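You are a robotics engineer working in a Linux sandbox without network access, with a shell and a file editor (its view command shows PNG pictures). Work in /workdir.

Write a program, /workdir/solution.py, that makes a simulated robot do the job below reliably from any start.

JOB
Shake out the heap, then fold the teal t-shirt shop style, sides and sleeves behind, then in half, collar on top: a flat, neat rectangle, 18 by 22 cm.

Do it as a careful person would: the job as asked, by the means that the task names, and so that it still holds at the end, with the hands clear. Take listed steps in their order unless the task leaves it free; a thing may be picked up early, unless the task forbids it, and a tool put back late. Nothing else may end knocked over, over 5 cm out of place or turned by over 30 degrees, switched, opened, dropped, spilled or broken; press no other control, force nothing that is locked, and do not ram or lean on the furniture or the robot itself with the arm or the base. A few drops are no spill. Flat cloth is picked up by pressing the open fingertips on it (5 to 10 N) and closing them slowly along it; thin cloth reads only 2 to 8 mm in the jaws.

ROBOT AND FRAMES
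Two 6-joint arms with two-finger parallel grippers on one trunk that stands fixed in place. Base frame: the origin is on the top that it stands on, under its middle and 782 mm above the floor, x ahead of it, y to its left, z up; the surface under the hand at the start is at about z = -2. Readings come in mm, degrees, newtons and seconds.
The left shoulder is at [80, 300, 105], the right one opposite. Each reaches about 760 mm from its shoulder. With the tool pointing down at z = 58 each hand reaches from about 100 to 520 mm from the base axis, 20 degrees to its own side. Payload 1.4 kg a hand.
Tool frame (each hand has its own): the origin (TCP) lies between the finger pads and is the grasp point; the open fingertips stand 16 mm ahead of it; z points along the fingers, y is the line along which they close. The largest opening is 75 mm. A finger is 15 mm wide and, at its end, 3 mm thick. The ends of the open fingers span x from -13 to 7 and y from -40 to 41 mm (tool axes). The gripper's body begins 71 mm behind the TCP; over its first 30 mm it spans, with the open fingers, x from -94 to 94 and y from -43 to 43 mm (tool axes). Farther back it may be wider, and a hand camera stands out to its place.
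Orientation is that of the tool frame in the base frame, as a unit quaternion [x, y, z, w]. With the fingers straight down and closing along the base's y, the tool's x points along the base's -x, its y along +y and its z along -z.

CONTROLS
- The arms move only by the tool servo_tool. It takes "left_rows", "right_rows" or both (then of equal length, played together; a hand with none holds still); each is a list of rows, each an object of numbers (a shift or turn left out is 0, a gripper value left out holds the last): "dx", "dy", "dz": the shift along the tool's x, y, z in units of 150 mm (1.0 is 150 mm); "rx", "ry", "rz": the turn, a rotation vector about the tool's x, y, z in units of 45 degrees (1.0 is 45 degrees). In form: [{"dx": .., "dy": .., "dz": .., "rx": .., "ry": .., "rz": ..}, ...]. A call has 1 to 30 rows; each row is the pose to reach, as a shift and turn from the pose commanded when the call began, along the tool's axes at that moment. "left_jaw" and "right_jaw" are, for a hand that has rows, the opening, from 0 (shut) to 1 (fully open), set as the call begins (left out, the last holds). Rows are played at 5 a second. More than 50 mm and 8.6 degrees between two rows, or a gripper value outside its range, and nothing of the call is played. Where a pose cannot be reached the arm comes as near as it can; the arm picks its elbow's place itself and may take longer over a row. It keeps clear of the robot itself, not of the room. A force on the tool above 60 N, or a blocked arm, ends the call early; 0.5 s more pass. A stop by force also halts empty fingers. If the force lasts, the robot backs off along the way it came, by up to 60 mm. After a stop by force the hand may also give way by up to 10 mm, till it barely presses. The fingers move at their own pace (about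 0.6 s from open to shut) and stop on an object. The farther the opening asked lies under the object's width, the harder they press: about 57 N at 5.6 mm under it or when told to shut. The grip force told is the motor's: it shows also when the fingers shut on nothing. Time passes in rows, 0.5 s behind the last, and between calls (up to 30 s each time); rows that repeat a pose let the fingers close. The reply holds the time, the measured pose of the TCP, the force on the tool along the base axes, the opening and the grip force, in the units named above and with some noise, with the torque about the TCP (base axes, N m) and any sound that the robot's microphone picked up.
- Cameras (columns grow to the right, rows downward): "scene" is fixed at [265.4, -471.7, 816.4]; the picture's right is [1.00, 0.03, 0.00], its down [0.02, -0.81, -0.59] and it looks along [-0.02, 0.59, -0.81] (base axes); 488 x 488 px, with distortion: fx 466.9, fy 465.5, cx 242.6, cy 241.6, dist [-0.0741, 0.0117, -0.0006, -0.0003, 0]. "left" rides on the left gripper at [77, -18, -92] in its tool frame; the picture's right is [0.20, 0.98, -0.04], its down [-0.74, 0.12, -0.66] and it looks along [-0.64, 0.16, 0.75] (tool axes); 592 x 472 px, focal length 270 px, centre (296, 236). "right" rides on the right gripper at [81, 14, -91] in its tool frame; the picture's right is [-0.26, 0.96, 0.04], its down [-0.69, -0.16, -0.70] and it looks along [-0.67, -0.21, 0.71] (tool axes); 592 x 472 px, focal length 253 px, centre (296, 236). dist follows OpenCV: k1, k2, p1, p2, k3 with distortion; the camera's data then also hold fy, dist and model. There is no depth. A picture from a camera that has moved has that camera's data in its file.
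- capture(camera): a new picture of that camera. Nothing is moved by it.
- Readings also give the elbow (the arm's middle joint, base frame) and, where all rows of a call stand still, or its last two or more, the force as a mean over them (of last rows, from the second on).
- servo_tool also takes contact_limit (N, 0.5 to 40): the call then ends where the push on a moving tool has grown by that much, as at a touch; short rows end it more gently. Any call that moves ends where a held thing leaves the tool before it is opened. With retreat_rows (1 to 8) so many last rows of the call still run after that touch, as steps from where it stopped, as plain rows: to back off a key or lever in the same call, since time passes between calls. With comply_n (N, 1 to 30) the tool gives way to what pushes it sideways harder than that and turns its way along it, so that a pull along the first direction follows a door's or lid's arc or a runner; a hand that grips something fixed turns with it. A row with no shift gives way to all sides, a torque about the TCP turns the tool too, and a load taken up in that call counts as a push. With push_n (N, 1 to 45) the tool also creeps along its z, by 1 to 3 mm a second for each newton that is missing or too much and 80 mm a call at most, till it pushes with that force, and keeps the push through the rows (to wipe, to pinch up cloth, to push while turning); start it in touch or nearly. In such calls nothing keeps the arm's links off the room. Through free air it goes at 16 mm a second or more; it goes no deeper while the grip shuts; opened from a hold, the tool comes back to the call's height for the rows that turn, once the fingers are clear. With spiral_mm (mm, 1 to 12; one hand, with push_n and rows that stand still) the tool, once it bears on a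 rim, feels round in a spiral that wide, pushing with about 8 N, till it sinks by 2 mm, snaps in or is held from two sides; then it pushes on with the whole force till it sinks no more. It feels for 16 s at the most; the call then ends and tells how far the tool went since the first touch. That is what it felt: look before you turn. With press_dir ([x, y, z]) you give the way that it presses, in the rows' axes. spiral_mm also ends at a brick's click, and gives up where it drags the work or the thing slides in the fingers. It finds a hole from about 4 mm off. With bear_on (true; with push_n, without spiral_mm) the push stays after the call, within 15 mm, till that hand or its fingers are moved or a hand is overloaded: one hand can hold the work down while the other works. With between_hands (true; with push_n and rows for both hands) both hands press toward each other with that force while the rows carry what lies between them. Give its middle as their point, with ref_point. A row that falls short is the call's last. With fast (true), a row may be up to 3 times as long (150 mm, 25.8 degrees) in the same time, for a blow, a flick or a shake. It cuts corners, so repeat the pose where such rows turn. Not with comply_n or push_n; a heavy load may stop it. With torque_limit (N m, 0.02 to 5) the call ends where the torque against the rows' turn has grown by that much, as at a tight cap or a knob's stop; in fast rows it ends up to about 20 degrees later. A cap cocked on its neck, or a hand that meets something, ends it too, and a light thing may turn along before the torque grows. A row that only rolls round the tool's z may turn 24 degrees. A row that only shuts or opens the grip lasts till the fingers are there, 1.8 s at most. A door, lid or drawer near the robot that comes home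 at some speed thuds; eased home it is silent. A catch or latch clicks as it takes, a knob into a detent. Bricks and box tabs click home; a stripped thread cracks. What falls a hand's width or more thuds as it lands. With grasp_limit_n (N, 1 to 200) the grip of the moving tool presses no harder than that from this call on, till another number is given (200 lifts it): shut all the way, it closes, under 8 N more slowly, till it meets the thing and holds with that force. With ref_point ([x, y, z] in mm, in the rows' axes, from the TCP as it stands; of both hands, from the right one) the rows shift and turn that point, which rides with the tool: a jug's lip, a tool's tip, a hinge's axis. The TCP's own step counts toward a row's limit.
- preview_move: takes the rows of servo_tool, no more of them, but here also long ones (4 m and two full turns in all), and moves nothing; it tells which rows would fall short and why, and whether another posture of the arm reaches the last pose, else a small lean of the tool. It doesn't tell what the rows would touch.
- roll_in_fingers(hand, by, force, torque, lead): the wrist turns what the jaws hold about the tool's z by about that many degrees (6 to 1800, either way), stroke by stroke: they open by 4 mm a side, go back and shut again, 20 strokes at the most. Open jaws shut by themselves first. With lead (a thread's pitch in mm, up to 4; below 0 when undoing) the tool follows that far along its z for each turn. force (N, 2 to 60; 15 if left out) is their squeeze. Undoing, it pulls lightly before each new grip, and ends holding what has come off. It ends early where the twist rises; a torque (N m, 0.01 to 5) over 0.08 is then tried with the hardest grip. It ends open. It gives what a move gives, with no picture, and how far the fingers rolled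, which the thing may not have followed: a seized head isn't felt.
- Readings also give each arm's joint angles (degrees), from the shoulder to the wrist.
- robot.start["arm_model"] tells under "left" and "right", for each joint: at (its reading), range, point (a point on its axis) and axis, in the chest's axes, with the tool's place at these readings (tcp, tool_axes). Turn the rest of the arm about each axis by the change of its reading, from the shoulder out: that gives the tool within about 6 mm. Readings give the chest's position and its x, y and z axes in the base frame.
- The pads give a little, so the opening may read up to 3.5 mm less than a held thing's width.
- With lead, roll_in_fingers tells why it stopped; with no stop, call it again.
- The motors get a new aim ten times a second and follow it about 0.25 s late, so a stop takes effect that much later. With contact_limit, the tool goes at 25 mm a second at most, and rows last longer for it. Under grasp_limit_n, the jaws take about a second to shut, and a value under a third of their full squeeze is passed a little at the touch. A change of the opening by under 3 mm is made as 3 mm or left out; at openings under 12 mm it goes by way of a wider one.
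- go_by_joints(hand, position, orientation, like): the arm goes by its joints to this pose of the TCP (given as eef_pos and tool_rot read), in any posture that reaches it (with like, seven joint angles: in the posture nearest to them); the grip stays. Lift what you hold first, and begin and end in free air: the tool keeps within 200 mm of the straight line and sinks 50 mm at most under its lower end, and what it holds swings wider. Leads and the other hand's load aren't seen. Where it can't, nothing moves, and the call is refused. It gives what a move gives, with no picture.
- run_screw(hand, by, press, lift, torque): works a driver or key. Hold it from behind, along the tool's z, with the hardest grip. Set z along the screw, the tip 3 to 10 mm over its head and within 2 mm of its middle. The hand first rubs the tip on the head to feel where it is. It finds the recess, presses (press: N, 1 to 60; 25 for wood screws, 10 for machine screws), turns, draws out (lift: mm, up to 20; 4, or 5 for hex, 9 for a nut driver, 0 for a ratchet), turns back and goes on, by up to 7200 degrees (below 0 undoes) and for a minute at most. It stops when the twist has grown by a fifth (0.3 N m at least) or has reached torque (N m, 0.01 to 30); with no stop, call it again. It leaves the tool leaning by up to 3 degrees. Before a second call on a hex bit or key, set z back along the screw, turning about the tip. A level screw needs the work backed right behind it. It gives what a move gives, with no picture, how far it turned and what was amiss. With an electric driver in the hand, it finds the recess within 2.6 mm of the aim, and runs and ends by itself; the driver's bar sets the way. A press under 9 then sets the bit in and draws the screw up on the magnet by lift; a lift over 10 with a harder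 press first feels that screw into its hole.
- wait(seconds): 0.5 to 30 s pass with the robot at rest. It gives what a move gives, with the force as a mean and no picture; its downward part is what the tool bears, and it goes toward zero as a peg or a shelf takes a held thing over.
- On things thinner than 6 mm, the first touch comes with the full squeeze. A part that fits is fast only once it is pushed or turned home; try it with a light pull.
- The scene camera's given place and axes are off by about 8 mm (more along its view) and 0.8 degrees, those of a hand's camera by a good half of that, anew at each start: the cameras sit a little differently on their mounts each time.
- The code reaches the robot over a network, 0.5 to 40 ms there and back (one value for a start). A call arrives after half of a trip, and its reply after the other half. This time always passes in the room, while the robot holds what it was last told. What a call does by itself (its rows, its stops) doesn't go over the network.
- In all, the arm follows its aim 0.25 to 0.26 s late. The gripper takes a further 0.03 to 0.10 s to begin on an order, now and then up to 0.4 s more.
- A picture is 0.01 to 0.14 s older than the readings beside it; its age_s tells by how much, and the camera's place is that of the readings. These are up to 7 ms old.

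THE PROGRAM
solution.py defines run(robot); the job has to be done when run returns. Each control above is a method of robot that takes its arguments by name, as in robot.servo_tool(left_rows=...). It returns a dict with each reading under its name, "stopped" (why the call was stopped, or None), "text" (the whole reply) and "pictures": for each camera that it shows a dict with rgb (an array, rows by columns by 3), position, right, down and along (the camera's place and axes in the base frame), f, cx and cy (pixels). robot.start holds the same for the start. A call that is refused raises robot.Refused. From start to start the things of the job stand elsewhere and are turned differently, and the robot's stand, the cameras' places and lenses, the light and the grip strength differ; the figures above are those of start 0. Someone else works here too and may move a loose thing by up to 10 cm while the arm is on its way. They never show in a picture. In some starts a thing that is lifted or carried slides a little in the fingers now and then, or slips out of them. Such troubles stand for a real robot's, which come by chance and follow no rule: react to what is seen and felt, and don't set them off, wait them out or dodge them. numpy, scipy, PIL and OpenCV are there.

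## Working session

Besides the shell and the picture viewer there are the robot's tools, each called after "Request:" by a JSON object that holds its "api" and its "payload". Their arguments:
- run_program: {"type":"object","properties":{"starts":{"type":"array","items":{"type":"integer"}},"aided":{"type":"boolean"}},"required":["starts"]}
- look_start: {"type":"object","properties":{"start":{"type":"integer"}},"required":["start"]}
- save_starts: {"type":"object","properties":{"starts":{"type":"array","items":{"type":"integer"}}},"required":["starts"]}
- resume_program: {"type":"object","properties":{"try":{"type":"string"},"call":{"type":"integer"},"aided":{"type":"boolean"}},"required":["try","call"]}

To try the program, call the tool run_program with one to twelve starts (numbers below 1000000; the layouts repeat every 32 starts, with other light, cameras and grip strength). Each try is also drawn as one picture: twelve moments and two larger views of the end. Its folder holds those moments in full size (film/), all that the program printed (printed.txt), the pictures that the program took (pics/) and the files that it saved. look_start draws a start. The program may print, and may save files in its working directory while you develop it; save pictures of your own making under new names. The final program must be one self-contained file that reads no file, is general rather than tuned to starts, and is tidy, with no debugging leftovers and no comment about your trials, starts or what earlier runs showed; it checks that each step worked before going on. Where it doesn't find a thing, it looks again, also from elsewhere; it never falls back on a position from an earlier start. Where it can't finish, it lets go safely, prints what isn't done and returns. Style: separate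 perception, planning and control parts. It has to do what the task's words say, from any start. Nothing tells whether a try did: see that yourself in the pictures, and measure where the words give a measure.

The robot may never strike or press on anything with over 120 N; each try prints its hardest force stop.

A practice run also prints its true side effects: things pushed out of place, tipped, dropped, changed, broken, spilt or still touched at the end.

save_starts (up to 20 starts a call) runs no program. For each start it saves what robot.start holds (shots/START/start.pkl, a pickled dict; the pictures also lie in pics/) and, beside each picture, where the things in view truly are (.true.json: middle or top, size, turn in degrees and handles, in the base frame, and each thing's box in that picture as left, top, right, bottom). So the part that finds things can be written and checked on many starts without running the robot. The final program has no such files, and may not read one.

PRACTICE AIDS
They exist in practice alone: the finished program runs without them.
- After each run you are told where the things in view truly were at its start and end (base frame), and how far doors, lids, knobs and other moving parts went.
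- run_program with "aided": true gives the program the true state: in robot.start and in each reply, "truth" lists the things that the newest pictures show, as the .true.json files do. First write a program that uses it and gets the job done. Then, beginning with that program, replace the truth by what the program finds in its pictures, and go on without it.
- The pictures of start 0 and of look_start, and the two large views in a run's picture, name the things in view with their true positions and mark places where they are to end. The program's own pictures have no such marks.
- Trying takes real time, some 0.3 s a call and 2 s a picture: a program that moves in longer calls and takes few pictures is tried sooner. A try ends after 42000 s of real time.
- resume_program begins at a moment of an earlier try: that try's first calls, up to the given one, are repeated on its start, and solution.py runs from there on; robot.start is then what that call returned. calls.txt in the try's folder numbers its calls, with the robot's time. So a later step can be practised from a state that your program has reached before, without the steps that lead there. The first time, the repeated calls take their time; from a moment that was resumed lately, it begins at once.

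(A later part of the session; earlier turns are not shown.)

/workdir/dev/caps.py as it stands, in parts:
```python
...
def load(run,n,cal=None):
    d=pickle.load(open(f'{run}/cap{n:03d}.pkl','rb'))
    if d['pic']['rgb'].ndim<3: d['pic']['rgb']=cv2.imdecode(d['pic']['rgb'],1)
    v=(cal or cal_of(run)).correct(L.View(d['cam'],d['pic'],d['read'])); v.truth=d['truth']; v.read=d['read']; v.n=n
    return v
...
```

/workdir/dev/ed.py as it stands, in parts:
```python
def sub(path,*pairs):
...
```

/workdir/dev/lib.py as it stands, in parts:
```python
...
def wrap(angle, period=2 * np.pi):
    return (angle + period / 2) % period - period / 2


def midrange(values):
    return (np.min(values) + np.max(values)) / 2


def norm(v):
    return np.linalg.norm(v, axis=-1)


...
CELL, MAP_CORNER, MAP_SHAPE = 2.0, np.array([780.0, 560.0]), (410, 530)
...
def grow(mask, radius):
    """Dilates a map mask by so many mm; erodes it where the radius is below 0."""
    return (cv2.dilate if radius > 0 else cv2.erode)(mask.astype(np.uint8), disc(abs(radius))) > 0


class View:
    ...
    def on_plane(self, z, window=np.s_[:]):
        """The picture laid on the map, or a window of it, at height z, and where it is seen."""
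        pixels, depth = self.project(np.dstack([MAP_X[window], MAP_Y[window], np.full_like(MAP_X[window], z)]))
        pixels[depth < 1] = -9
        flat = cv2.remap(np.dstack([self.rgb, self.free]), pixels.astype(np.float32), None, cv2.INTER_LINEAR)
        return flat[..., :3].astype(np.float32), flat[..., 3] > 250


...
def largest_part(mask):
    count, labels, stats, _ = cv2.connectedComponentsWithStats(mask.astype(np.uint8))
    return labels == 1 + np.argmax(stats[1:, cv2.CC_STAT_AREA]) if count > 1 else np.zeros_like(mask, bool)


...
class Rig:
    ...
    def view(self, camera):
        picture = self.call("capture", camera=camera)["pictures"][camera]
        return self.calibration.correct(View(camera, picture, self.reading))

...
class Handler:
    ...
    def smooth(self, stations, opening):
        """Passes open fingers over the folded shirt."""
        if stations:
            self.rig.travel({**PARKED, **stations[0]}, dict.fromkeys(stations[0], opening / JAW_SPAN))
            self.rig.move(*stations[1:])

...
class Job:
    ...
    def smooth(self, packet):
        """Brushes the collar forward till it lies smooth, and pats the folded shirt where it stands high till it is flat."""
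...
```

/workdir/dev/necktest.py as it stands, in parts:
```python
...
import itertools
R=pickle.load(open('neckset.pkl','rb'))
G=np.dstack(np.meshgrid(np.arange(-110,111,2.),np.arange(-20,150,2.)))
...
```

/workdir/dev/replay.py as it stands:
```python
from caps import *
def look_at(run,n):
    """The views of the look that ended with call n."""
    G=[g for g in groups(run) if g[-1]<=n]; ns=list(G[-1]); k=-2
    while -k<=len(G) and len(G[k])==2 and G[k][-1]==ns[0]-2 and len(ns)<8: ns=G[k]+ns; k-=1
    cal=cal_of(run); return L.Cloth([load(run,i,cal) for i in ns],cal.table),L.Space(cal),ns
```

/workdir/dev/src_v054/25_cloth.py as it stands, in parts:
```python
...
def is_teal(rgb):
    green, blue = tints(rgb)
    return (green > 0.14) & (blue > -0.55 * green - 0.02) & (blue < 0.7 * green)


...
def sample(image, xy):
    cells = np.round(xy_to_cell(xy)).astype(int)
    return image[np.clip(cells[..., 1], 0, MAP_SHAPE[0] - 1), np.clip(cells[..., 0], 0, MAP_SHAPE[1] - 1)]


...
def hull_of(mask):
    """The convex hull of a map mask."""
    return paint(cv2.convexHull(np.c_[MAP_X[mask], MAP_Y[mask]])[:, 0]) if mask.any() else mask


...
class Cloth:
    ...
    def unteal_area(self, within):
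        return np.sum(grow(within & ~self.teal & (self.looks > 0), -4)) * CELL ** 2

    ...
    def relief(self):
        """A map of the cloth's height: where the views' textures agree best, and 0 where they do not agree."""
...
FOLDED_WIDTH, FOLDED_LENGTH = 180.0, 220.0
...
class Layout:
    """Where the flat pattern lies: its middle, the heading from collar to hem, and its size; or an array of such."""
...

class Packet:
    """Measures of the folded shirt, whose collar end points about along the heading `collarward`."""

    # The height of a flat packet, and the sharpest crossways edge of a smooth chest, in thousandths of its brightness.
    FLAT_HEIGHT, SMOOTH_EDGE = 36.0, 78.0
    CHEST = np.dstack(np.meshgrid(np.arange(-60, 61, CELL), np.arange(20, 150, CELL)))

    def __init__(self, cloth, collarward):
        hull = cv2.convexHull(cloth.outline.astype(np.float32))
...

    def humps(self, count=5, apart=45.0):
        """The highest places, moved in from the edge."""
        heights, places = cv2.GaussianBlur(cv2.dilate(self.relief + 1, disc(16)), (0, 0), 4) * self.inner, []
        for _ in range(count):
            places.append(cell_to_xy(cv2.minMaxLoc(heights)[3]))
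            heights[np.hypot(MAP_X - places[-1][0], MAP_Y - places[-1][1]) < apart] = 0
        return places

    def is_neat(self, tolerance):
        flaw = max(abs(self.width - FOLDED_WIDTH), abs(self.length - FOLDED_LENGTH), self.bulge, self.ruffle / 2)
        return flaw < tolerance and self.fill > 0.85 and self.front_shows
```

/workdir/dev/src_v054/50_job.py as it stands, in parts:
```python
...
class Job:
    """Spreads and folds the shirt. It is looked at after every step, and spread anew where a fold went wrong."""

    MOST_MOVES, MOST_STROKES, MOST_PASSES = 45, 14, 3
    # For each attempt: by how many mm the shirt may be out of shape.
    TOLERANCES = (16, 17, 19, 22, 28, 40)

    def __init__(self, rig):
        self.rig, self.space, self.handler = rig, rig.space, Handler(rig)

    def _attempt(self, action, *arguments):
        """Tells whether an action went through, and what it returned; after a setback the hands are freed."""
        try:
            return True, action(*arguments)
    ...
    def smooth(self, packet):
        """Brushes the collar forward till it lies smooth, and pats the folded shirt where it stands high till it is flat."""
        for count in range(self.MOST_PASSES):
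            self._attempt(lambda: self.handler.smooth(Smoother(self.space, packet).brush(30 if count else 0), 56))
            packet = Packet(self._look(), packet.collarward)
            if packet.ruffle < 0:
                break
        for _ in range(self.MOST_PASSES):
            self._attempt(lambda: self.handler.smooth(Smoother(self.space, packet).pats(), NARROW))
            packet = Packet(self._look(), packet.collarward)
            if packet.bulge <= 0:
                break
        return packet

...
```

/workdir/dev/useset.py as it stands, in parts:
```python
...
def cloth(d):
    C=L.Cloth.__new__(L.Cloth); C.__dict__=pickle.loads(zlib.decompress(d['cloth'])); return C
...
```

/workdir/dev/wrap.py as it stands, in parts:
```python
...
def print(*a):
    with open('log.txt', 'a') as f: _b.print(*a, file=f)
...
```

View /workdir/view/m.jpg

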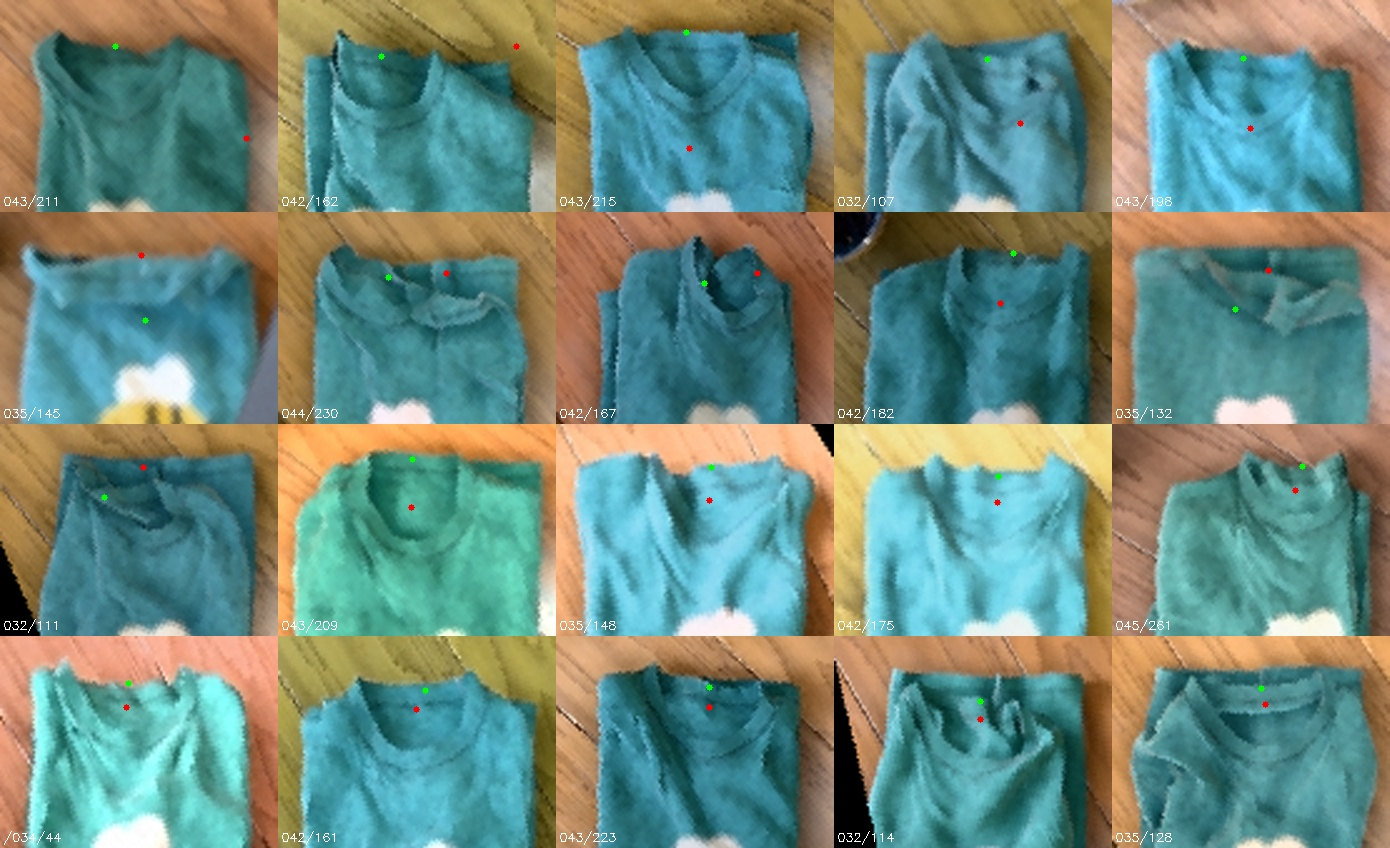

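```bash
cd /workdir/dev && cat > necktest2.py <<'EOF'
import pickle, itertools, numpy as np, cv2, lib as L
np.set_printoptions(precision=1,suppress=True,linewidth=200)
R=pickle.load(open('neckset2.pkl','rb'))
G=np.dstack(np.meshgrid(np.arange(-110,111,2.),np.arange(-20,150,2.)))
U,V=np.meshgrid(*[np.arange(-80,81,2.)]*2)
WIN=(abs(G[...,0])<=56)&(G[...,1]<=70)
def field(r,kind,c,hp):
    F=0
    for g in r['g']:
        m=(g!=0)
        if hp: g=(g-cv2.GaussianBlur(g.real,(0,0),hp)-1j*cv2.GaussianBlur(g.imag,(0,0),hp))*m
        F=F+g**2/(abs(g)**2+c**2)
    return F/np.maximum(sum(g!=0 for g in r['g']),1)
def score(r,kind,c,hp,rad,wid,ells,nsec,comb):
    F=field(r,kind,c,hp); best=-9
    for ell in ells:
        Z=U/ell+1j*V; K=np.exp(-0.5*((abs(Z)-rad)/wid)**2)*np.exp(-2j*np.angle(U/ell**2+1j*V)); A=np.degrees(np.angle(Z)); S=[]
        for lo,hi in itertools.pairwise(np.linspace(10,170,nsec+1)):
            k=K*(A>=lo)*(A<hi); k=k/abs(k).sum(); S.append(cv2.filter2D(F.real,-1,k.real,borderType=0)-cv2.filter2D(F.imag,-1,k.imag,borderType=0))
        best=np.maximum(best,np.mean(S,0)*(1-comb)+comb*np.min(S,0))
    return best*WIN
def locate(r,*a):
    S=score(r,*a); return G[np.unravel_index(S.argmax(),S.shape)],S.max()
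T=np.array([r['t'] for r in R])
if __name__=='__main__':
    out=[]
    for a in itertools.product('g',(0.015,0.04),(0,3),(44,50),(5,8),((1.05,),(0.85,1.05,1.25)),(3,5),(0.5,1)):
        E=np.array([locate(r,*a)[0] for r in R])-T; b=np.median(E,0); e=L.norm(E-b); out.append((round(np.minimum(e,30).mean(),1),a,b,np.percentile(abs(E-b),[50,80,90],axis=0).T.ravel(),(e>20).sum()))
    for o in sorted(out,key=lambda o:o[0])[:8]: print(*o)
EOF
time python3 necktest2.py
```

```text
10.2 ('g', 0.015, 3, 50, 8, (1.05,), 3, 0.5) [ 0.6 -1.2] [ 3.6  7.3 14.7  5.9 11.3 16.5] 5
10.7 ('g', 0.04, 3, 50, 8, (1.05,), 3, 0.5) [ 1.  -1.8] [ 3.6  7.  15.1  6.4 13.1 17.8] 6
11.2 ('g', 0.015, 3, 50, 5, (1.05,), 3, 0.5) [2.1 1.8] [ 3.5  8.2 15.2  6.7 12.6 19.6] 9
11.3 ('g', 0.04, 3, 50, 8, (1.05,), 5, 0.5) [-0.4 -2.5] [ 3.3  6.8 12.3  6.2 12.4 20.7] 7
11.6 ('g', 0.015, 3, 50, 8, (1.05,), 5, 0.5) [-1.2 -1.9] [ 3.6  8.  12.5  6.8 14.1 21.4] 8
11.7 ('g', 0.015, 3, 50, 5, (0.85, 1.05, 1.25), 3, 0.5) [2.5 0.5] [ 3.5 10.  15.4  6.5 13.4 17.5] 8
11.8 ('g', 0.04, 3, 50, 8, (0.85, 1.05, 1.25), 3, 0.5) [ 1.5 -2.5] [ 3.7  9.  18.3  7.  13.1 18.5] 10
11.9 ('g', 0.015, 3, 50, 5, (1.05,), 5, 0.5) [0.1 1.4] [ 4.4  6.7  9.3  7.5 16.8 21.7] 10
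real	2m14.384s
user	2m13.955s
sys	0m0.149s
```

```bash
cd /workdir/dev && cat > t.py <<'EOF'
from necktest2 import *
out=[]
for a in itertools.product('g',(0.008,0.015),(1.2,2,3),(48,52,56),(8,11),((1,),),(3,4),(0.3,0.6)):
    E=np.array([locate(r,*a)[0] for r in R])-T; b=np.median(E,0); e=L.norm(E-b); out.append((round(np.minimum(e,30).mean(),1),a,b,np.percentile(abs(E-b),[50,80,90],axis=0).T.ravel(),(e>20).sum()))
out.sort(key=lambda o:o[0])
for o in out[:6]: print(*o)
a=out[0][1]; rows=[(r['run'][-12:].replace('_start','/'),r['t'].round(),*locate(r,*a)) for r in R]
print('score pct',np.percentile([100*x[3] for x in rows],[0,5,10,25,50,75,100]))
for x in sorted(rows,key=lambda x:x[3]):
    if abs(x[1][0])>20 or x[1][1]>33 or abs(x[2][0])>20 or x[2][1]>33 or x[3]<np.percentile([x[3] for x in rows],12): print(x[0],x[1],x[2],'%.0f'%(100*x[3]))
EOF
time python3 t.py
```

```text
9.0 ('g', 0.015, 1.2, 56, 8, (1,), 4, 0.3) [ 0.2 -6.5] [ 3.   5.6  9.2  5.  11.  16. ] 5
9.1 ('g', 0.015, 2, 52, 8, (1,), 4, 0.3) [ 0.8 -2. ] [ 2.6  5.6  8.9  5.1 10.  14.5] 5
9.2 ('g', 0.008, 1.2, 56, 11, (1,), 3, 0.3) [-0.6 -6.6] [ 2.7  5.4  9.7  5.5  9.8 15.2] 5
9.2 ('g', 0.015, 1.2, 56, 11, (1,), 4, 0.3) [-0.4 -6.9] [ 3.1  5.6 15.   5.2 10.  14.5] 6
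9.3 ('g', 0.008, 2, 52, 8, (1,), 4, 0.3) [ 0.9 -2. ] [ 2.7  5.8  9.   5.6 10.  14.5] 6
9.3 ('g', 0.015, 1.2, 52, 8, (1,), 4, 0.3) [ 0.9 -2.6] [ 2.5  5.2  8.5  4.9 11.5 14.3] 6
score pct [ 5.6  8.9 13.4 16.7 19.8 22.1 26.7]
042/167 [ 8. 36.] [38.  4.] 6
035/145 [ 6. 66.] [-18.  -6.] 6
032/111 [-28.  38.] [10. 64.] 8
044/230 [-23.  31.] [-24.  12.] 9
032/107 [12. 26.] [22. 18.] 13
044/231 [ 9. 16.] [10. -2.] 13
035/132 [-12.  57.] [12. 10.] 14
042/162 [-28.  24.] [-26.  18.] 15
045/261 [41. 13.] [34. 16.] 17
042/170 [23. 33.] [20. 20.] 18
042/182 [32. 12.] [24. 14.] 18
042/175 [21. 21.] [18. 10.] 18
035/136 [23. 13.] [28.  8.] 19
043/222 [-27.  19.] [-20.  16.] 20
043/202 [ 7. 26.] [ 2. 36.] 21
044/250 [28. 20.] [20. 16.] 23
032/117 [ 6. 34.] [ 0. 20.] 24
043/213 [ 0. 41.] [ 4. 30.] 24
real	1m13.189s
user	1m13.193s
sys	0m0.070s
```

```bash
cd /workdir/dev && cat > t.py <<'EOF'
import ed
ed.sub('src/25_cloth.py',
('class Packet:', '    def humps('),
'''def find_half_ring(slopes, radius, band):
    """The cell round which fine edges form the best half ring, and how clearly it shows (0 to 1).

    `slopes` holds the brightness gradient of each view as complex numbers, with 0 where nothing is seen.
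    """
    fine = (slopes - ndimage.gaussian_filter(slopes, (0, 2, 2))) * (slopes != 0)
    runs = np.sum(fine ** 2 / (np.abs(fine) ** 2 + 0.015 ** 2), 0) / np.maximum(np.count_nonzero(slopes, 0), 1)
    steps, sectors = CELL * np.arange(-40, 41), []
    around = steps + 1j * steps[:, None]
    ring = np.exp(-0.5 * ((np.abs(around) - radius) / band) ** 2 + 2j * np.angle(around))
    for degrees in (30, 70, 110, 150):
        sector = ring * (np.abs(np.angle(around, True) - degrees) < 20)
        sectors.append(sum(cv2.filter2D(part(runs), -1, part(sector), borderType=cv2.BORDER_CONSTANT)
                           for part in (np.real, np.imag)) / np.abs(sector).sum())
    score = 0.7 * np.mean(sectors, 0) + 0.3 * np.min(sectors, 0)
    return np.unravel_index(score.argmax(), score.shape), score.max()


class Packet:
    """Measures of the folded shirt, whose collar end points about along the heading `collarward`."""

    # The height of a flat packet, and the sharpest crossways edge of a smooth chest, in thousandths of its brightness.
    FLAT_HEIGHT, SMOOTH_EDGE = 36.0, 78.0
    # The collar's radius, and how clearly its ring shows when it lies smooth.
    COLLAR_RADIUS, CLEAR_COLLAR = 52.0, 0.22
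    FRONT = np.dstack(np.meshgrid(np.arange(-110, 111, CELL), np.arange(-20, 150, CELL)))
    CHEST = np.s_[20:, 25:-25]

    def __init__(self, cloth, collarward):
        hull = cv2.convexHull(cloth.outline.astype(np.float32))
        _, sides, degrees = cv2.minAreaRect(hull)
        self.width, self.length = sorted(sides)
        self.fill = cv2.contourArea(hull) / (self.width * self.length)
        self.collarward = collarward + wrap(np.radians(degrees) - collarward, np.pi / 2)
        self.axes = Layout(cloth.middle, self.collarward).axes
        u, v = self.axes @ cloth.outline.T
        self.collar = np.array([midrange(u), v.min()]) @ self.axes
        self.inner = grow(hull_of(cloth.mask), -20)
        self.front_shows = cloth.unteal_area(self.inner) > 600
        self.relief = cloth.relief()
        self.bulge = self.relief.max() - self.FLAT_HEIGHT
        slopes = np.array([self._slopes(*view.on_plane(cloth.table + 22)) for view in cloth.views])
        edges = np.max(list(map(self._crossways_edges, slopes)), (0, 1))
        self.ruffle = np.median(edges) - self.SMOOTH_EDGE
        self.ruffled_side = np.sign(edges @ self.FRONT[self.CHEST][0, :, 0])
        cell, self.clarity = find_half_ring(slopes, self.COLLAR_RADIUS, 8)
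        self.neck = self.FRONT[cell]

    def place(self, points):
        """Where points lie that are given as (across, from the collar end)."""
        return self.collar + points @ self.axes

    def _slopes(self, rgb, seen):
        """Over the front: the gradient of the teal cloth's brightness, as complex numbers (across, from the collar end)."""
        slope = np.dstack(np.gradient(cv2.GaussianBlur(np.log(rgb.mean(-1) + 10), (0, 0), 0.7))) @ self.axes.T
        return sample(slope @ (1, 1j) * grow(seen & is_teal(rgb), -6), self.place(self.FRONT))

    def _crossways_edges(self, slopes):
        """Over the chest: the sharpness of edges that run across it, as that of a turned-back collar does."""
        return 1000 * np.sqrt(np.maximum(ndimage.gaussian_filter(-np.real(slopes[self.CHEST] ** 2), (1.5, 4)), 0))

''',
('    def is_neat(', ''),
'''    def collar_flaw(self):
        """How far, in mm or their like, the collar is from lying smooth in the middle of the packet's end."""
        aside, back = self.neck
        return max(abs(aside) - 7, back - 17, self.ruffle / 2, 250 * (self.CLEAR_COLLAR - self.clarity))

    def is_neat(self, tolerance):
        flaw = max(abs(self.width - FOLDED_WIDTH), abs(self.length - FOLDED_LENGTH), self.bulge, self.collar_flaw())
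        return flaw < tolerance and self.fill > 0.85 and self.front_shows

''')
EOF
python3 t.py && cd .. && ./build.sh final && cd dev && cat > t.py <<'EOF'
from replay import *
R=pickle.load(open('neckset.pkl','rb')); old={(r['run'],r['n']):r['meas'] for r in pickle.load(open('neckset2.pkl','rb'))}; rows=[]
for r in R:
    P=L.Packet(r['C'],np.radians(r['h'])); t=(r['neck'][:2]-P.collar)@P.axes.T; k=(r['run'],r['n'])
    if k in old: assert abs(old[k][3]-P.ruffle)<1e-2,(old[k],P.ruffle); rows.append((P.clarity,r['run'][-12:].replace('_start','/'),t.round(),P.neck,P.collar_flaw()))
print('clarity pct',np.percentile([100*x[0] for x in rows],[0,10,20,30,50,75,100]))
for x in sorted(rows,key=lambda x:x[0]):
    if x[4]>13 or abs(x[2][0])>22 or x[2][1]>35: print('%.0f'%(100*x[0]),*x[1:4],'%.0f'%x[4])
print('pass',[sum(x[4]<t for x in rows) for t in (16,17,19,22,28,40)],len(rows))
EOF
python3 t.py
```

```text
clarity pct [ 7.4 16.4 21.1 22.6 25.6 27.8 35.1]
7 035/145 [ 6. 66.] [22.  4.] 37
8 042/167 [ 8. 36.] [28. 32.] 34
9 032/111 [-28.  38.] [ 8. 68.] 51
11 044/230 [-23.  31.] [-24.  16.] 27
16 035/132 [-12.  57.] [14. 14.] 16
16 044/231 [ 9. 16.] [10.  0.] 15
17 032/107 [12. 26.] [22. 30.] 15
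21 035/148 [13. 14.] [14. 42.] 25
22 042/182 [32. 12.] [26. 18.] 19
23 043/209 [-3.  7.] [-4. 34.] 17
24 045/261 [41. 13.] [34. 18.] 27
24 035/136 [23. 13.] [28.  8.] 21
25 032/114 [ 7. 32.] [ 4. 34.] 17
26 043/222 [-27.  19.] [-20.  24.] 13
26 042/162 [-28.  24.] [-26.  22.] 19
27 042/170 [23. 33.] [22. 22.] 15
27 045/283 [-12.  33.] [-14.  30.] 13
28 043/202 [ 7. 26.] [ 4. 38.] 21
29 044/250 [28. 20.] [24. 18.] 17
30 043/213 [ 0. 41.] [ 4. 38.] 21
pass [np.int64(42), np.int64(42), np.int64(45), np.int64(50), np.int64(53), np.int64(55)] 56
```

```bash
cd /workdir/dev && cat > t.py <<'EOF'
import ed
ed.sub('src/25_cloth.py','52.0, 0.22','52.0, 0.25',
'''    def collar_flaw(self):''','''    def collar_is_smooth(self):
        return self.ruffle < 0 and self.clarity > 0.75 * self.CLEAR_COLLAR

    def collar_flaw(self):''')
ed.sub('src/50_job.py','if packet.ruffle < 0:','if packet.collar_is_smooth():','(16, 17, 19, 22, 28, 40)','(16, 16, 17, 19, 22, 28, 40)')
EOF
python3 t.py && cd .. && ./build.sh dev/logjob.py && (cd dev && timeout 500 python3 smoke3.py 2>&1 | tail -8 | cut -c1-200); ./build.sh final && awk 'length>130{print FILENAME": "FNR": "length}' src/*.py; grep -n " $" solution.py | head -3; grep -n -B3 -A3 "^# Planning: postures" solution.py | cut -c1-80; cp -r src dev/src_v056; cp solution.py dev/solution_v056.py
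```

```text
NOTE packet 178x216 0.94 r98 h33/0
NEAT False
NOTE packet 185x202 0.94 r209 h42/0
PLAN BRUSHr
NOTE packet 178x222 0.94 r50 h39/0
PLAN PAT5r
NOTE packet 182x220 0.94 r49 h36/0
NEAT True
762-        return flaw < tolerance and self.fill > 0.85 and self.front_shows
763-
764-# ==========================================================================
765:# Planning: postures and paths
766-# ==========================================================================
767-
768-ARM_GAP, HOVER = 25.0, 70.0
```

```bash
cd /workdir && echo >> src/25_cloth.py && ./build.sh final && cp src/25_cloth.py dev/src_v056/ && cp solution.py dev/solution_v056.py && sed -n 761,766p solution.py | cut -c1-60
```

```text
        flaw = max(abs(self.width - FOLDED_WIDTH), abs(self.
        return flaw < tolerance and self.fill > 0.85 and sel


# ==========================================================
# Planning: postures and paths
```

Request:
{"api": "run_program", "payload": {"starts": [310,311,312,313,314,315,316,317,318,319]}}

```text
start 310: the program ran to its end; ended at 1056 s after 731 calls; force stops 0; side effects: none; picture: runs/056_start310/film.png
truly, at the start (base frame, mm): teal t-shirt middle [315.0, 276.0, 18.0], its own corners (two of the hem, then the upper outer ends) [[227.0, 268.0, -6.0], [284.0, 268.0, 24.0], [249.0, 213.0, 23.0], [364.0, 348.0, -7.0]], the middle of its top edge [261.0, 188.0, -2.0], 21% lying open; green napkin middle [562.0, -178.0, -8.0], its own corners [[705.0, -306.0, -8.0], [692.0, -46.0, -7.0], [429.0, -56.0, -8.0], [442.0, -315.0, -7.0]], 100% lying open; lantern switch middle [788.0, -274.0, 24.0], turned to 0.0 degrees (shut 0.0, open 60.0); wind-up lantern middle [816.0, -338.0, 67.0], turned -156.0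 degrees; lemon half middle [771.0, -93.0, 8.0], turned 52.0 degrees; near right chair middle [534.0, 335.0, -261.0], turned 4.0 degrees
truly, at the end (base frame, mm): teal t-shirt middle [415.0, 38.0, 5.0], its own corners (two of the hem, then the upper outer ends) [[489.0, 132.0, -1.0], [503.0, 94.0, 3.0], [410.0, 73.0, 1.0], [428.0, 6.0, 5.0]], the middle of its top edge [473.0, 123.0, 3.0], 25% lying open; green napkin middle [563.0, -177.0, -8.0], its own corners [[704.0, -306.0, -8.0], [694.0, -46.0, -7.0], [431.0, -53.0, -8.0], [441.0, -313.0, -7.0]], 100% lying open; bean bowl middle [637.0, 151.0, 18.0], turned 46.0 degrees; lantern crank middle [784.0, -353.0, 178.0], turned to 0.0 degrees (shut 0.0, open 360.0)
truly, parts that move: lantern switch turns from 0 (shut) to 60 (open) degrees: 0 at the start, 0 to 0 on the way, 0 at the end; lantern crank turns from 0 (shut) to 360 (open) degrees: 0 at the start, 0 to 0 on the way, 0 at the end; coffee mill crank turns from 0 (shut) to 360 (open) degrees: 0 at the start, 0 to 0 on the way, 0 at the end
Setback: the way is not clear
The shirt is folded, 174 by 214 mm, with the collar on top.

start 311: the program ran to its end; ended at 282 s after 196 calls; force stops 0; side effects: none; picture: runs/056_start311/film.png
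truly, at the start (base frame, mm): teal t-shirt middle [415.0, 295.0, 30.0], its own corners (two of the hem, then the upper outer ends) [[459.0, 299.0, -4.0], [425.0, 240.0, -4.0], [416.0, 269.0, -4.0], [479.0, 327.0, -3.0]], the middle of its top edge [317.0, 264.0, -2.0], 17% lying open; green napkin middle [655.0, -149.0, -5.0], its own corners [[789.0, -286.0, -5.0], [793.0, -26.0, -5.0], [530.0, -19.0, -5.0], [526.0, -279.0, -5.0]], 100% lying open
truly, at the end (base frame, mm): teal t-shirt middle [413.0, 137.0, 8.0], its own corners (two of the hem, then the upper outer ends) [[473.0, 203.0, 9.0], [501.0, 170.0, 9.0], [449.0, 147.0, 8.0], [428.0, 137.0, -1.0]], the middle of its top edge [495.0, 207.0, 0.0], 26% lying open; green napkin middle [655.0, -149.0, -5.0], its own corners [[789.0, -286.0, -5.0], [793.0, -26.0, -5.0], [530.0, -19.0, -5.0], [526.0, -279.0, -5.0]], 100% lying open
truly, parts that move: coffee mill crank turns from 0 (shut) to 360 (open) degrees: 0 at the start, 0 to 0 on the way, 0 at the end
The shirt is folded, 187 by 224 mm, with the collar on top.

start 312: the program ran to its end; ended at 1875 s after 1328 calls; force stops 0; side effects: none; picture: runs/056_start312/film.png
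truly, at the start (base frame, mm): teal t-shirt middle [314.0, 300.0, 27.0], its own corners (two of the hem, then the upper outer ends) [[298.0, 325.0, -3.0], [284.0, 273.0, -3.0], [275.0, 246.0, 5.0], [299.0, 383.0, -2.0]], the middle of its top edge [245.0, 246.0, -2.0], 20% lying open; green napkin middle [521.0, -211.0, -3.0], its own corners [[643.0, -359.0, -3.0], [668.0, -100.0, -3.0], [407.0, -71.0, -3.0], [382.0, -329.0, -3.0]], 100% lying open; lemon half middle [753.0, -161.0, 12.0], turned 109.0 degrees; bean bowl middle [744.0, 93.0, 22.0], turned 34.0 degrees; wind-up lantern middle [834.0, -350.0, 71.0], turned 154.0 degrees; near right chair middle [568.0, 300.0, -257.0], turned -5.0 degrees
truly, at the end (base frame, mm): teal t-shirt middle [444.0, 48.0, 9.0], its own corners (two of the hem, then the upper outer ends) [[531.0, 128.0, 14.0], [546.0, 75.0, 11.0], [421.0, 96.0, 5.0], [454.0, 82.0, 22.0]], the middle of its top edge [528.0, 97.0, 7.0], 25% lying open; green napkin middle [521.0, -211.0, -3.0], its own corners [[643.0, -359.0, -3.0], [668.0, -100.0, -3.0], [407.0, -71.0, -3.0], [382.0, -329.0, -3.0]], 100% lying open; lantern crank middle [802.0, -334.0, 183.0], turned to 0.0 degrees (shut 0.0, open 360.0); bean bowl middle [744.0, 93.0, 22.0], turned 34.0 degrees
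truly, parts that move: lantern crank turns from 0 (shut) to 360 (open) degrees: 0 at the start, 0 to 0 on the way, 0 at the end; coffee mill crank turns from 0 (shut) to 360 (open) degrees: 0 at the start, 0 to 0 on the way, 0 at the end; coffee mill drawer slides from 0 (shut) to 75 (open) mm: 0 at the start, 0 to 0 on the way, 0 at the end; lantern switch turns from 0 (shut) to 60 (open) degrees: 0 at the start, 0 to 0 on the way, 0 at the end
Setback: the cloth is not in the fingers
Setback: a move ended early
Setback: the cloth is not in the fingers
Setback: the cloth is not in the fingers
Setback: the way is not clear
Setback: the cloth is not in the fingers
The shirt is folded, 176 by 211 mm, with the collar on top.

start 313: the program ran to its end; ended at 357 s after 260 calls; force stops 0; side effects: none; picture: runs/056_start313/film.png
truly, at the start (base frame, mm): teal t-shirt middle [279.0, 362.0, 25.0], its own corners (two of the hem, then the upper outer ends) [[296.0, 411.0, 0.0], [235.0, 341.0, 0.0], [176.0, 346.0, -1.0], [361.0, 427.0, -1.0]], the middle of its top edge [299.0, 244.0, 0.0], 23% lying open; green napkin middle [600.0, -128.0, -1.0], its own corners [[743.0, -255.0, -1.0], [729.0, 5.0, -1.0], [466.0, -7.0, -1.0], [480.0, -266.0, -1.0]], 100% lying open; bean bowl middle [777.0, 175.0, 24.0], turned 65.0 degrees; lantern crank middle [811.0, -194.0, 185.0], turned to 0.0 degrees (shut 0.0, open 360.0)
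truly, at the end (base frame, mm): teal t-shirt middle [469.0, 125.0, 11.0], its own corners (two of the hem, then the upper outer ends) [[527.0, 199.0, 11.0], [544.0, 166.0, 9.0], [466.0, 130.0, 15.0], [510.0, 108.0, 7.0]], the middle of its top edge [541.0, 210.0, 1.0], 25% lying open; green napkin middle [600.0, -128.0, -1.0], its own corners [[743.0, -255.0, -1.0], [729.0, 5.0, -1.0], [466.0, -7.0, -1.0], [480.0, -266.0, -1.0]], 100% lying open; lantern crank middle [811.0, -194.0, 185.0], turned to 0.0 degrees (shut 0.0, open 360.0)
truly, parts that move: lantern crank turns from 0 (shut) to 360 (open) degrees: 0 at the start, 0 to 0 on the way, 0 at the end; lantern switch turns from 0 (shut) to 60 (open) degrees: 0 at the start, 0 to 0 on the way, 0 at the end; coffee mill crank turns from 0 (shut) to 360 (open) degrees: -0 at the start, -0 to -0 on the way, -0 at the end
The shirt is folded, 168 by 227 mm, with the collar on top.

start 314: the program ran to its end; ended at 272 s after 199 calls; force stops 0; side effects: none; picture: runs/056_start314/film.png
truly, at the start (base frame, mm): teal t-shirt middle [376.0, 244.0, 32.0], its own corners (two of the hem, then the upper outer ends) [[283.0, 251.0, 8.0], [335.0, 210.0, 1.0], [360.0, 178.0, 1.0], [346.0, 272.0, 67.0]], the middle of its top edge [348.0, 151.0, 16.0], 18% lying open; green napkin middle [567.0, -270.0, 0.0], its own corners [[685.0, -421.0, 0.0], [717.0, -162.0, 0.0], [457.0, -126.0, 0.0], [424.0, -385.0, 0.0]], 100% lying open; lantern crank middle [761.0, -466.0, 186.0], turned to 0.0 degrees (shut 0.0, open 360.0); lemon half middle [787.0, -214.0, 16.0], turned 110.0 degrees; lantern switch middle [799.0, -397.0, 32.0], turned to 0.0 degrees (shut 0.0, open 60.0); wind-up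 lantern middle [797.0, -467.0, 75.0], turned 179.0 degrees
truly, at the end (base frame, mm): teal t-shirt middle [434.0, 34.0, 12.0], its own corners (two of the hem, then the upper outer ends) [[492.0, 136.0, 12.0], [507.0, 83.0, 18.0], [435.0, 82.0, 8.0], [410.0, 16.0, 9.0]], the middle of its top edge [501.0, 107.0, 21.0], 27% lying open; green napkin middle [567.0, -270.0, 0.0], its own corners [[685.0, -421.0, 0.0], [717.0, -162.0, 0.0], [457.0, -127.0, 0.0], [424.0, -385.0, 0.0]], 100% lying open; lantern crank middle [761.0, -466.0, 186.0], turned to 0.0 degrees (shut 0.0, open 360.0)
truly, parts that move: lantern crank turns from 0 (shut) to 360 (open) degrees: 0 at the start, 0 to 0 on the way, 0 at the end; lantern switch turns from 0 (shut) to 60 (open) degrees: 0 at the start, 0 to 0 on the way, 0 at the end; coffee mill crank turns from 0 (shut) to 360 (open) degrees: 0 at the start, 0 to 0 on the way, 0 at the end; coffee mill drawer slides from 0 (shut) to 75 (open) mm: 0 at the start, 0 to 0 on the way, 0 at the end
The shirt is folded, 196 by 213 mm, with the collar on top.

start 315: the program ran to its end; ended at 358 s after 263 calls; force stops 0; side effects: none; picture: runs/056_start315/film.png
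truly, at the start (base frame, mm): teal t-shirt middle [326.0, 278.0, 19.0], its own corners (two of the hem, then the upper outer ends) [[344.0, 271.0, -8.0], [382.0, 327.0, -8.0], [390.0, 338.0, 16.0], [304.0, 216.0, -8.0]], the middle of its top edge [407.0, 296.0, 6.0], 23% lying open; green napkin middle [521.0, -209.0, -8.0], its own corners [[638.0, -360.0, -8.0], [672.0, -102.0, -8.0], [412.0, -64.0, -8.0], [378.0, -322.0, -8.0]], 100% lying open; lantern switch middle [715.0, -366.0, 23.0], turned to 0.0 degrees (shut 0.0, open 60.0); wind-up lantern middle [738.0, -432.0, 66.0], turned -161.0 degrees; lemon half middle [741.0, -161.0, 7.0], turned 106.0 degrees; bean bowl middle [733.0, 117.0, 17.0], turned 82.0 degrees
truly, at the end (base frame, mm): teal t-shirt middle [434.0, 67.0, 4.0], its own corners (two of the hem, then the upper outer ends) [[505.0, 146.0, -2.0], [543.0, 112.0, 7.0], [389.0, 75.0, 6.0], [452.0, 61.0, -4.0]], the middle of its top edge [528.0, 120.0, 8.0], 27% lying open; green napkin middle [521.0, -209.0, -8.0], its own corners [[638.0, -360.0, -8.0], [672.0, -102.0, -8.0], [412.0, -64.0, -8.0], [378.0, -322.0, -8.0]], 100% lying open; lantern crank middle [704.0, -444.0, 177.0], turned to 0.0 degrees (shut 0.0, open 360.0); lantern switch middle [715.0, -366.0, 23.0], turned to 0.0 degrees (shut 0.0, open 60.0); lemon half middle [741.0, -161.0, 7.0], turned 106.0 degrees
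truly, parts that move: lantern switch turns from 0 (shut) to 60 (open) degrees: 0 at the start, 0 to 0 on the way, 0 at the end; lantern crank turns from 0 (shut) to 360 (open) degrees: 0 at the start, 0 to 0 on the way, 0 at the end; coffee mill crank turns from 0 (shut) to 360 (open) degrees: 0 at the start, 0 to 0 on the way, 0 at the end; coffee mill drawer slides from 0 (shut) to 75 (open) mm: 0 at the start, 0 to 0 on the way, 0 at the end
The shirt is folded, 184 by 212 mm, with the collar on top.

start 316: the program ran to its end; ended at 342 s after 252 calls; force stops 0; side effects: none; picture: runs/056_start316/film.png
truly, at the start (base frame, mm): teal t-shirt middle [373.0, 352.0, 21.0], its own corners (two of the hem, then the upper outer ends) [[334.0, 356.0, -6.0], [344.0, 296.0, -6.0], [385.0, 321.0, 9.0], [339.0, 405.0, -7.0]], the middle of its top edge [323.0, 258.0, -6.0], 22% lying open; green napkin middle [622.0, -170.0, -7.0], its own corners [[757.0, -305.0, -7.0], [759.0, -45.0, -7.0], [496.0, -40.0, -7.0], [494.0, -300.0, -7.0]], 100% lying open; lantern crank middle [819.0, -247.0, 179.0], turned to 0.0 degrees (shut 0.0, open 360.0); wind-up lantern middle [841.0, -275.0, 67.0], turned 129.0 degrees; bean bowl middle [805.0, 144.0, 18.0], turned 97.0 degrees
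truly, at the end (base frame, mm): teal t-shirt middle [353.0, 132.0, 5.0], its own corners (two of the hem, then the upper outer ends) [[395.0, 218.0, -1.0], [438.0, 185.0, 3.0], [340.0, 177.0, 2.0], [405.0, 117.0, 8.0]], the middle of its top edge [424.0, 217.0, 0.0], 27% lying open; green napkin middle [622.0, -170.0, -7.0], its own corners [[757.0, -305.0, -7.0], [759.0, -45.0, -7.0], [496.0, -40.0, -7.0], [494.0, -300.0, -7.0]], 100% lying open; lantern crank middle [819.0, -247.0, 179.0], turned to 0.0 degrees (shut 0.0, open 360.0)
truly, parts that move: lantern crank turns from 0 (shut) to 360 (open) degrees: 0 at the start, 0 to 0 on the way, 0 at the end; coffee mill crank turns from 0 (shut) to 360 (open) degrees: 0 at the start, 0 to 0 on the way, 0 at the end; lantern switch turns from 0 (shut) to 60 (open) degrees: 0 at the start, 0 to 0 on the way, 0 at the end
Setback: a move ended early
The shirt is folded, 194 by 218 mm, with the collar on top.

start 317: the program ran to its end; ended at 400 s after 356 calls; force stops 0; side effects: none; picture: runs/056_start317/film.png
truly, at the start (base frame, mm): teal t-shirt middle [232.0, 264.0, 23.0], its own corners (two of the hem, then the upper outer ends) [[188.0, 254.0, -5.0], [176.0, 317.0, -5.0], [242.0, 305.0, -5.0], [217.0, 172.0, -6.0]], the middle of its top edge [315.0, 358.0, -4.0], 21% lying open; green napkin middle [552.0, -209.0, -6.0], its own corners [[692.0, -339.0, -6.0], [683.0, -78.0, -6.0], [420.0, -85.0, -6.0], [429.0, -344.0, -6.0]], 100% lying open; bean bowl middle [659.0, 169.0, 19.0], turned 52.0 degrees; lemon half middle [754.0, -116.0, 10.0], turned 73.0 degrees; lantern switch middle [809.0, -294.0, 25.0], turned to 0.0 degrees (shut 0.0, open 60.0); lantern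 crank middle [819.0, -372.0, 180.0], turned to 0.0 degrees (shut 0.0, open 360.0)
truly, at the end (base frame, mm): teal t-shirt middle [431.0, 137.0, 6.0], its own corners (two of the hem, then the upper outer ends) [[491.0, 233.0, 12.0], [513.0, 203.0, 2.0], [407.0, 188.0, 6.0], [429.0, 135.0, 7.0]], the middle of its top edge [507.0, 202.0, 14.0], 26% lying open; green napkin middle [552.0, -209.0, -6.0], its own corners [[692.0, -339.0, -6.0], [683.0, -78.0, -6.0], [420.0, -85.0, -6.0], [429.0, -344.0, -6.0]], 100% lying open
truly, parts that move: lantern switch turns from 0 (shut) to 60 (open) degrees: 0 at the start, 0 to 0 on the way, 0 at the end; lantern crank turns from 0 (shut) to 360 (open) degrees: 0 at the start, 0 to 0 on the way, 0 at the end; coffee mill crank turns from 0 (shut) to 360 (open) degrees: -0 at the start, -0 to -0 on the way, -0 at the end; coffee mill drawer slides from 0 (shut) to 75 (open) mm: 0 at the start, 0 to 0 on the way, 0 at the end
Setback: the way is not clear
Setback: the way is not clear
The shirt is folded, 191 by 217 mm, with the collar on top.

start 318: the program ran to its end; ended at 791 s after 538 calls; force stops 0; side effects: none; picture: runs/056_start318/film.png
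truly, at the start (base frame, mm): teal t-shirt middle [342.0, 221.0, 18.0], its own corners (two of the hem, then the upper outer ends) [[326.0, 245.0, -8.0], [267.0, 255.0, -8.0], [276.0, 251.0, 13.0], [415.0, 268.0, 3.0]], the middle of its top edge [324.0, 324.0, -8.0], 23% lying open; green napkin middle [515.0, -274.0, -9.0], its own corners [[639.0, -420.0, -9.0], [661.0, -160.0, -8.0], [399.0, -135.0, -9.0], [377.0, -394.0, -8.0]], 100% lying open; lemon half middle [735.0, -207.0, 7.0], turned 130.0 degrees; bean bowl middle [689.0, 86.0, 16.0], turned 50.0 degrees; wind-up lantern middle [768.0, -371.0, 66.0], turned 162.0 degrees; lantern switch middle [789.0, -305.0, 23.0], turned to 0.0 degrees (shut 0.0, open 60.0)
truly, at the end (base frame, mm): teal t-shirt middle [470.0, 45.0, 4.0], its own corners (two of the hem, then the upper outer ends) [[538.0, 124.0, 1.0], [556.0, 80.0, 4.0], [534.0, 44.0, 6.0], [430.0, 90.0, 3.0]], the middle of its top edge [535.0, 132.0, 7.0], 26% lying open; green napkin middle [515.0, -274.0, -9.0], its own corners [[639.0, -420.0, -9.0], [661.0, -160.0, -8.0], [399.0, -135.0, -9.0], [377.0, -394.0, -8.0]], 100% lying open; lantern crank middle [734.0, -360.0, 177.0], turned to 0.0 degrees (shut 0.0, open 360.0); bean bowl middle [689.0, 86.0, 16.0], turned 50.0 degrees; lemon half middle [735.0, -207.0, 7.0], turned 130.0 degrees
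truly, parts that move: lantern switch turns from 0 (shut) to 60 (open) degrees: 0 at the start, 0 to 0 on the way, 0 at the end; lantern crank turns from 0 (shut) to 360 (open) degrees: 0 at the start, 0 to 0 on the way, 0 at the end; coffee mill crank turns from 0 (shut) to 360 (open) degrees: 0 at the start, 0 to 0 on the way, 0 at the end
Setback: the cloth is not in the fingers
Setback: the cloth is not in the fingers
The shirt is folded, 189 by 219 mm, with the collar on top.

start 319: the program ran to its end; ended at 307 s after 225 calls; force stops 0; side effects: none; picture: runs/056_start319/film.png
truly, at the start (base frame, mm): teal t-shirt middle [285.0, 204.0, 31.0], its own corners (two of the hem, then the upper outer ends) [[257.0, 158.0, -2.0], [206.0, 167.0, -2.0], [298.0, 153.0, -2.0], [335.0, 139.0, -2.0]], the middle of its top edge [228.0, 289.0, -2.0], 18% lying open; green napkin middle [564.0, -195.0, -3.0], its own corners [[703.0, -326.0, -3.0], [697.0, -66.0, -3.0], [434.0, -69.0, -3.0], [440.0, -329.0, -3.0]], 100% lying open; lemon half middle [772.0, -101.0, 13.0], turned 151.0 degrees
truly, at the end (base frame, mm): teal t-shirt middle [412.0, 124.0, 10.0], its own corners (two of the hem, then the upper outer ends) [[441.0, 216.0, 15.0], [500.0, 168.0, 6.0], [413.0, 153.0, 5.0], [372.0, 135.0, 5.0]], the middle of its top edge [471.0, 216.0, 3.0], 27% lying open; green napkin middle [564.0, -195.0, -3.0], its own corners [[703.0, -326.0, -3.0], [697.0, -66.0, -2.0], [434.0, -69.0, -3.0], [440.0, -329.0, -2.0]], 100% lying open; bean bowl middle [744.0, 180.0, 22.0], turned 81.0 degrees; lantern crank middle [838.0, -318.0, 183.0], turned to 0.0 degrees (shut 0.0, open 360.0)
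truly, parts that move: lantern crank turns from 0 (shut) to 360 (open) degrees: 0 at the start, 0 to 0 on the way, 0 at the end; lantern switch turns from 0 (shut) to 60 (open) degrees: 0 at the start, 0 to 0 on the way, 0 at the end; coffee mill crank turns from 0 (shut) to 360 (open) degrees: 0 at the start, 0 to 0 on the way, 0 at the end
The shirt is folded, 192 by 220 mm, with the collar on top.
```

```bash
cd /workdir && rm -f view/m.jpg && python3 dev/ends.py 056
```

```text
(no output)
```

View /workdir/view/m.jpg

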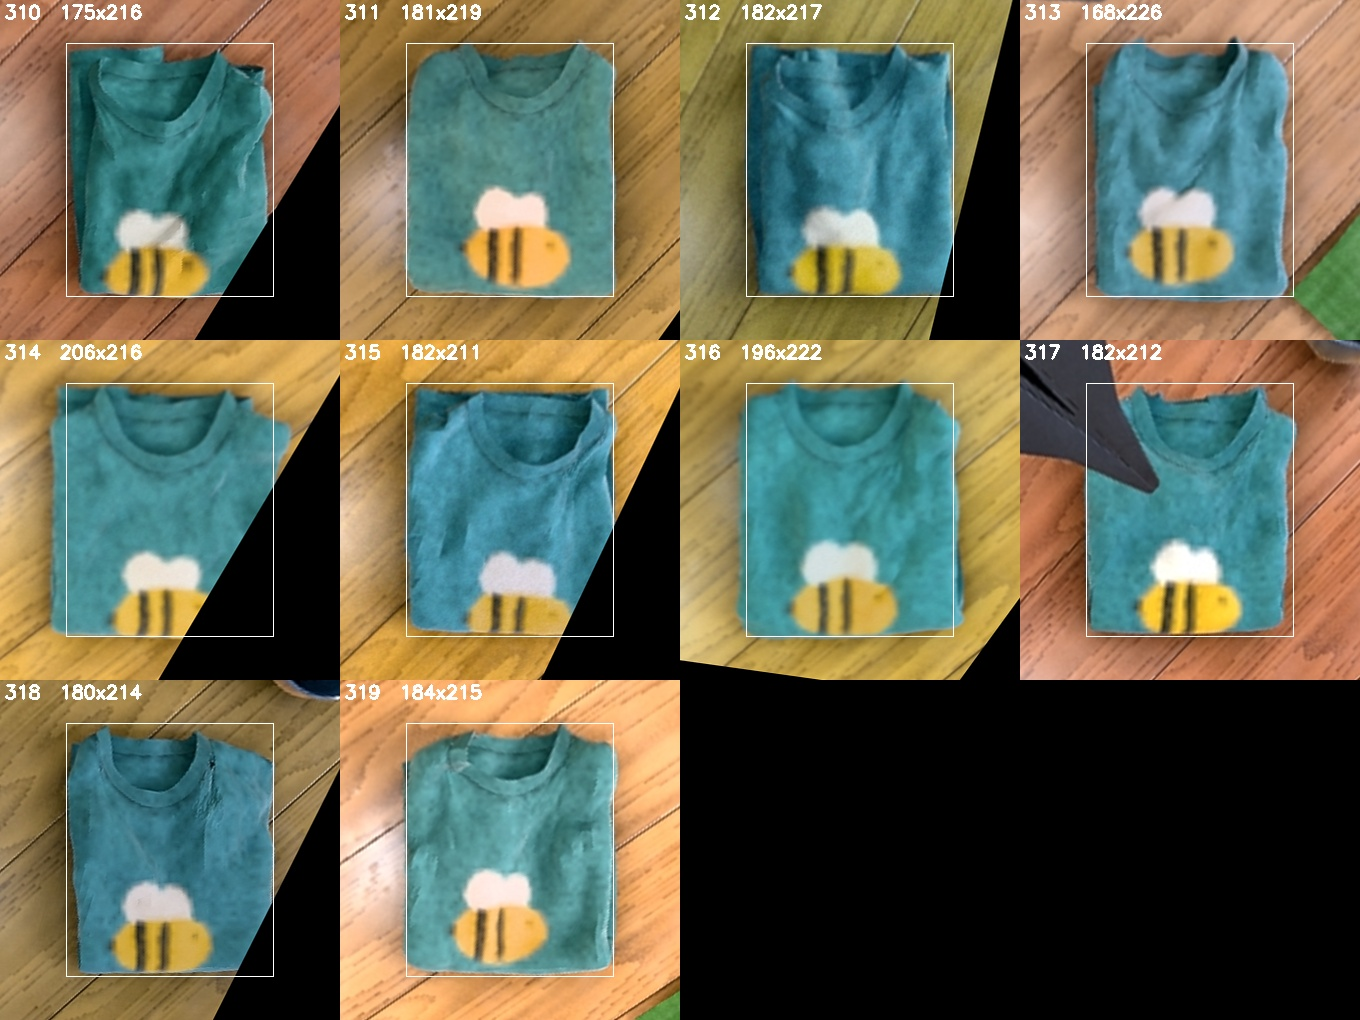

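```bash
cd /workdir && head -3 runs/056_start316/calls.txt; for r in 312 316; do echo $r; awk 'NF>4' runs/056_start$r/calls.txt | head -5 | cut -c1-200; done; grep -l . shots/*/pics/*.true.json 2>/dev/null | grep -E "shots/(22|54|86)/" | head -3; cat dev/bowl.py | head -12; cat > dev/t.py <<'EOF'
import sys, glob, json, cv2, numpy as np
import lib as L
X,Y=np.meshgrid(np.arange(640,60,-2.),np.arange(340,-240,-2.),indexing='ij'); tiles=[]
num=lambda p:int(p.split('/')[-1].split('_')[0])
for run in ('056_start312','056_start310','056_start318'):
    looks=[]
    for p in sorted(glob.glob('/workdir/runs/'+run+'/pics/*.png'),key=num):
        c=json.load(open(p[:-3]+'json'))
        if c['position'][2]<330 or 'scene' in p: continue
        if not looks or num(p)-num(looks[-1][-1][0])>2: looks.append([])
        looks[-1].append((p,c))
    prev=None; run_len=0
    for look in looks+[None]:
        ispk=False
        if look:
            T=[]
            for p,c in look:
                l=(np.dstack([X,Y,np.full_like(X,5.)])-c['position'])@np.array([c['right'],c['down'],c['along']]).T
                T.append(cv2.remap(cv2.imread(p),(l[...,:2]/np.maximum(l[...,2:],1)*c['f']+[c['cx'],c['cy']]).astype(np.float32),None,cv2.INTER_AREA))
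            t=max(T,key=lambda t:L.is_teal(t[...,::-1]).sum()); m=L.largest_part(L.is_teal(t[...,::-1]))
            if m.any():
                h=cv2.convexHull(np.argwhere(m)[:,::-1].astype(np.float32)); mid,s,_=cv2.minAreaRect(h); a,b=sorted(s)
                ispk=70<a<115 and 90<b<130 and cv2.contourArea(h)/(a*b)>0.84
        if ispk:
            prev=cv2.resize(cv2.getRectSubPix(t,(160,160),mid),(220,220)); cv2.putText(prev,'%s #%d %.0fx%.0f'%(run[-3:],num(look[0][0]),2*a,2*b),(3,14),0,0.45,(255,255,255),1); run_len+=1
        else:
            if run_len>=2: tiles.append(prev)
            run_len=0
tiles+=[np.zeros_like(tiles[0])]*(-len(tiles)%5)
cv2.imwrite('/workdir/view/m.jpg',np.vstack([np.hstack(tiles[i:i+5]) for i in range(0,len(tiles),5)]))
EOF
rm -f view/m.jpg; cd dev && python3 t.py
```

```text
1 0.7 s go_by_joints
2 1.4 s go_by_joints
3 2.6 s servo_tool
312
316
shots/22/pics/000_left.true.json
shots/22/pics/000_right.true.json
shots/22/pics/000_scene.true.json
from replay import *
from multiprocessing import Pool
cv2.setNumThreads(1)
def f(run):
    try:
        N=[int(l.split()[1]) for l in open(run+'/log.txt') if l.startswith('LOOK')]; P=[]
        for n in (N[0],N[-1]):
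            C,S,_=look_at(run,n); m=C.standing
            P.append(np.array([L.MAP_X[m].mean(),L.MAP_Y[m].mean()],float) if m.any() else np.full(2,np.nan))
        return run[-13:].split('/')[-1],int(run.split('start')[1])%32,P[0].round(),(P[1]-P[0]).round()
    except Exception as e: return run,str(e)[:30]
if __name__=='__main__':
```

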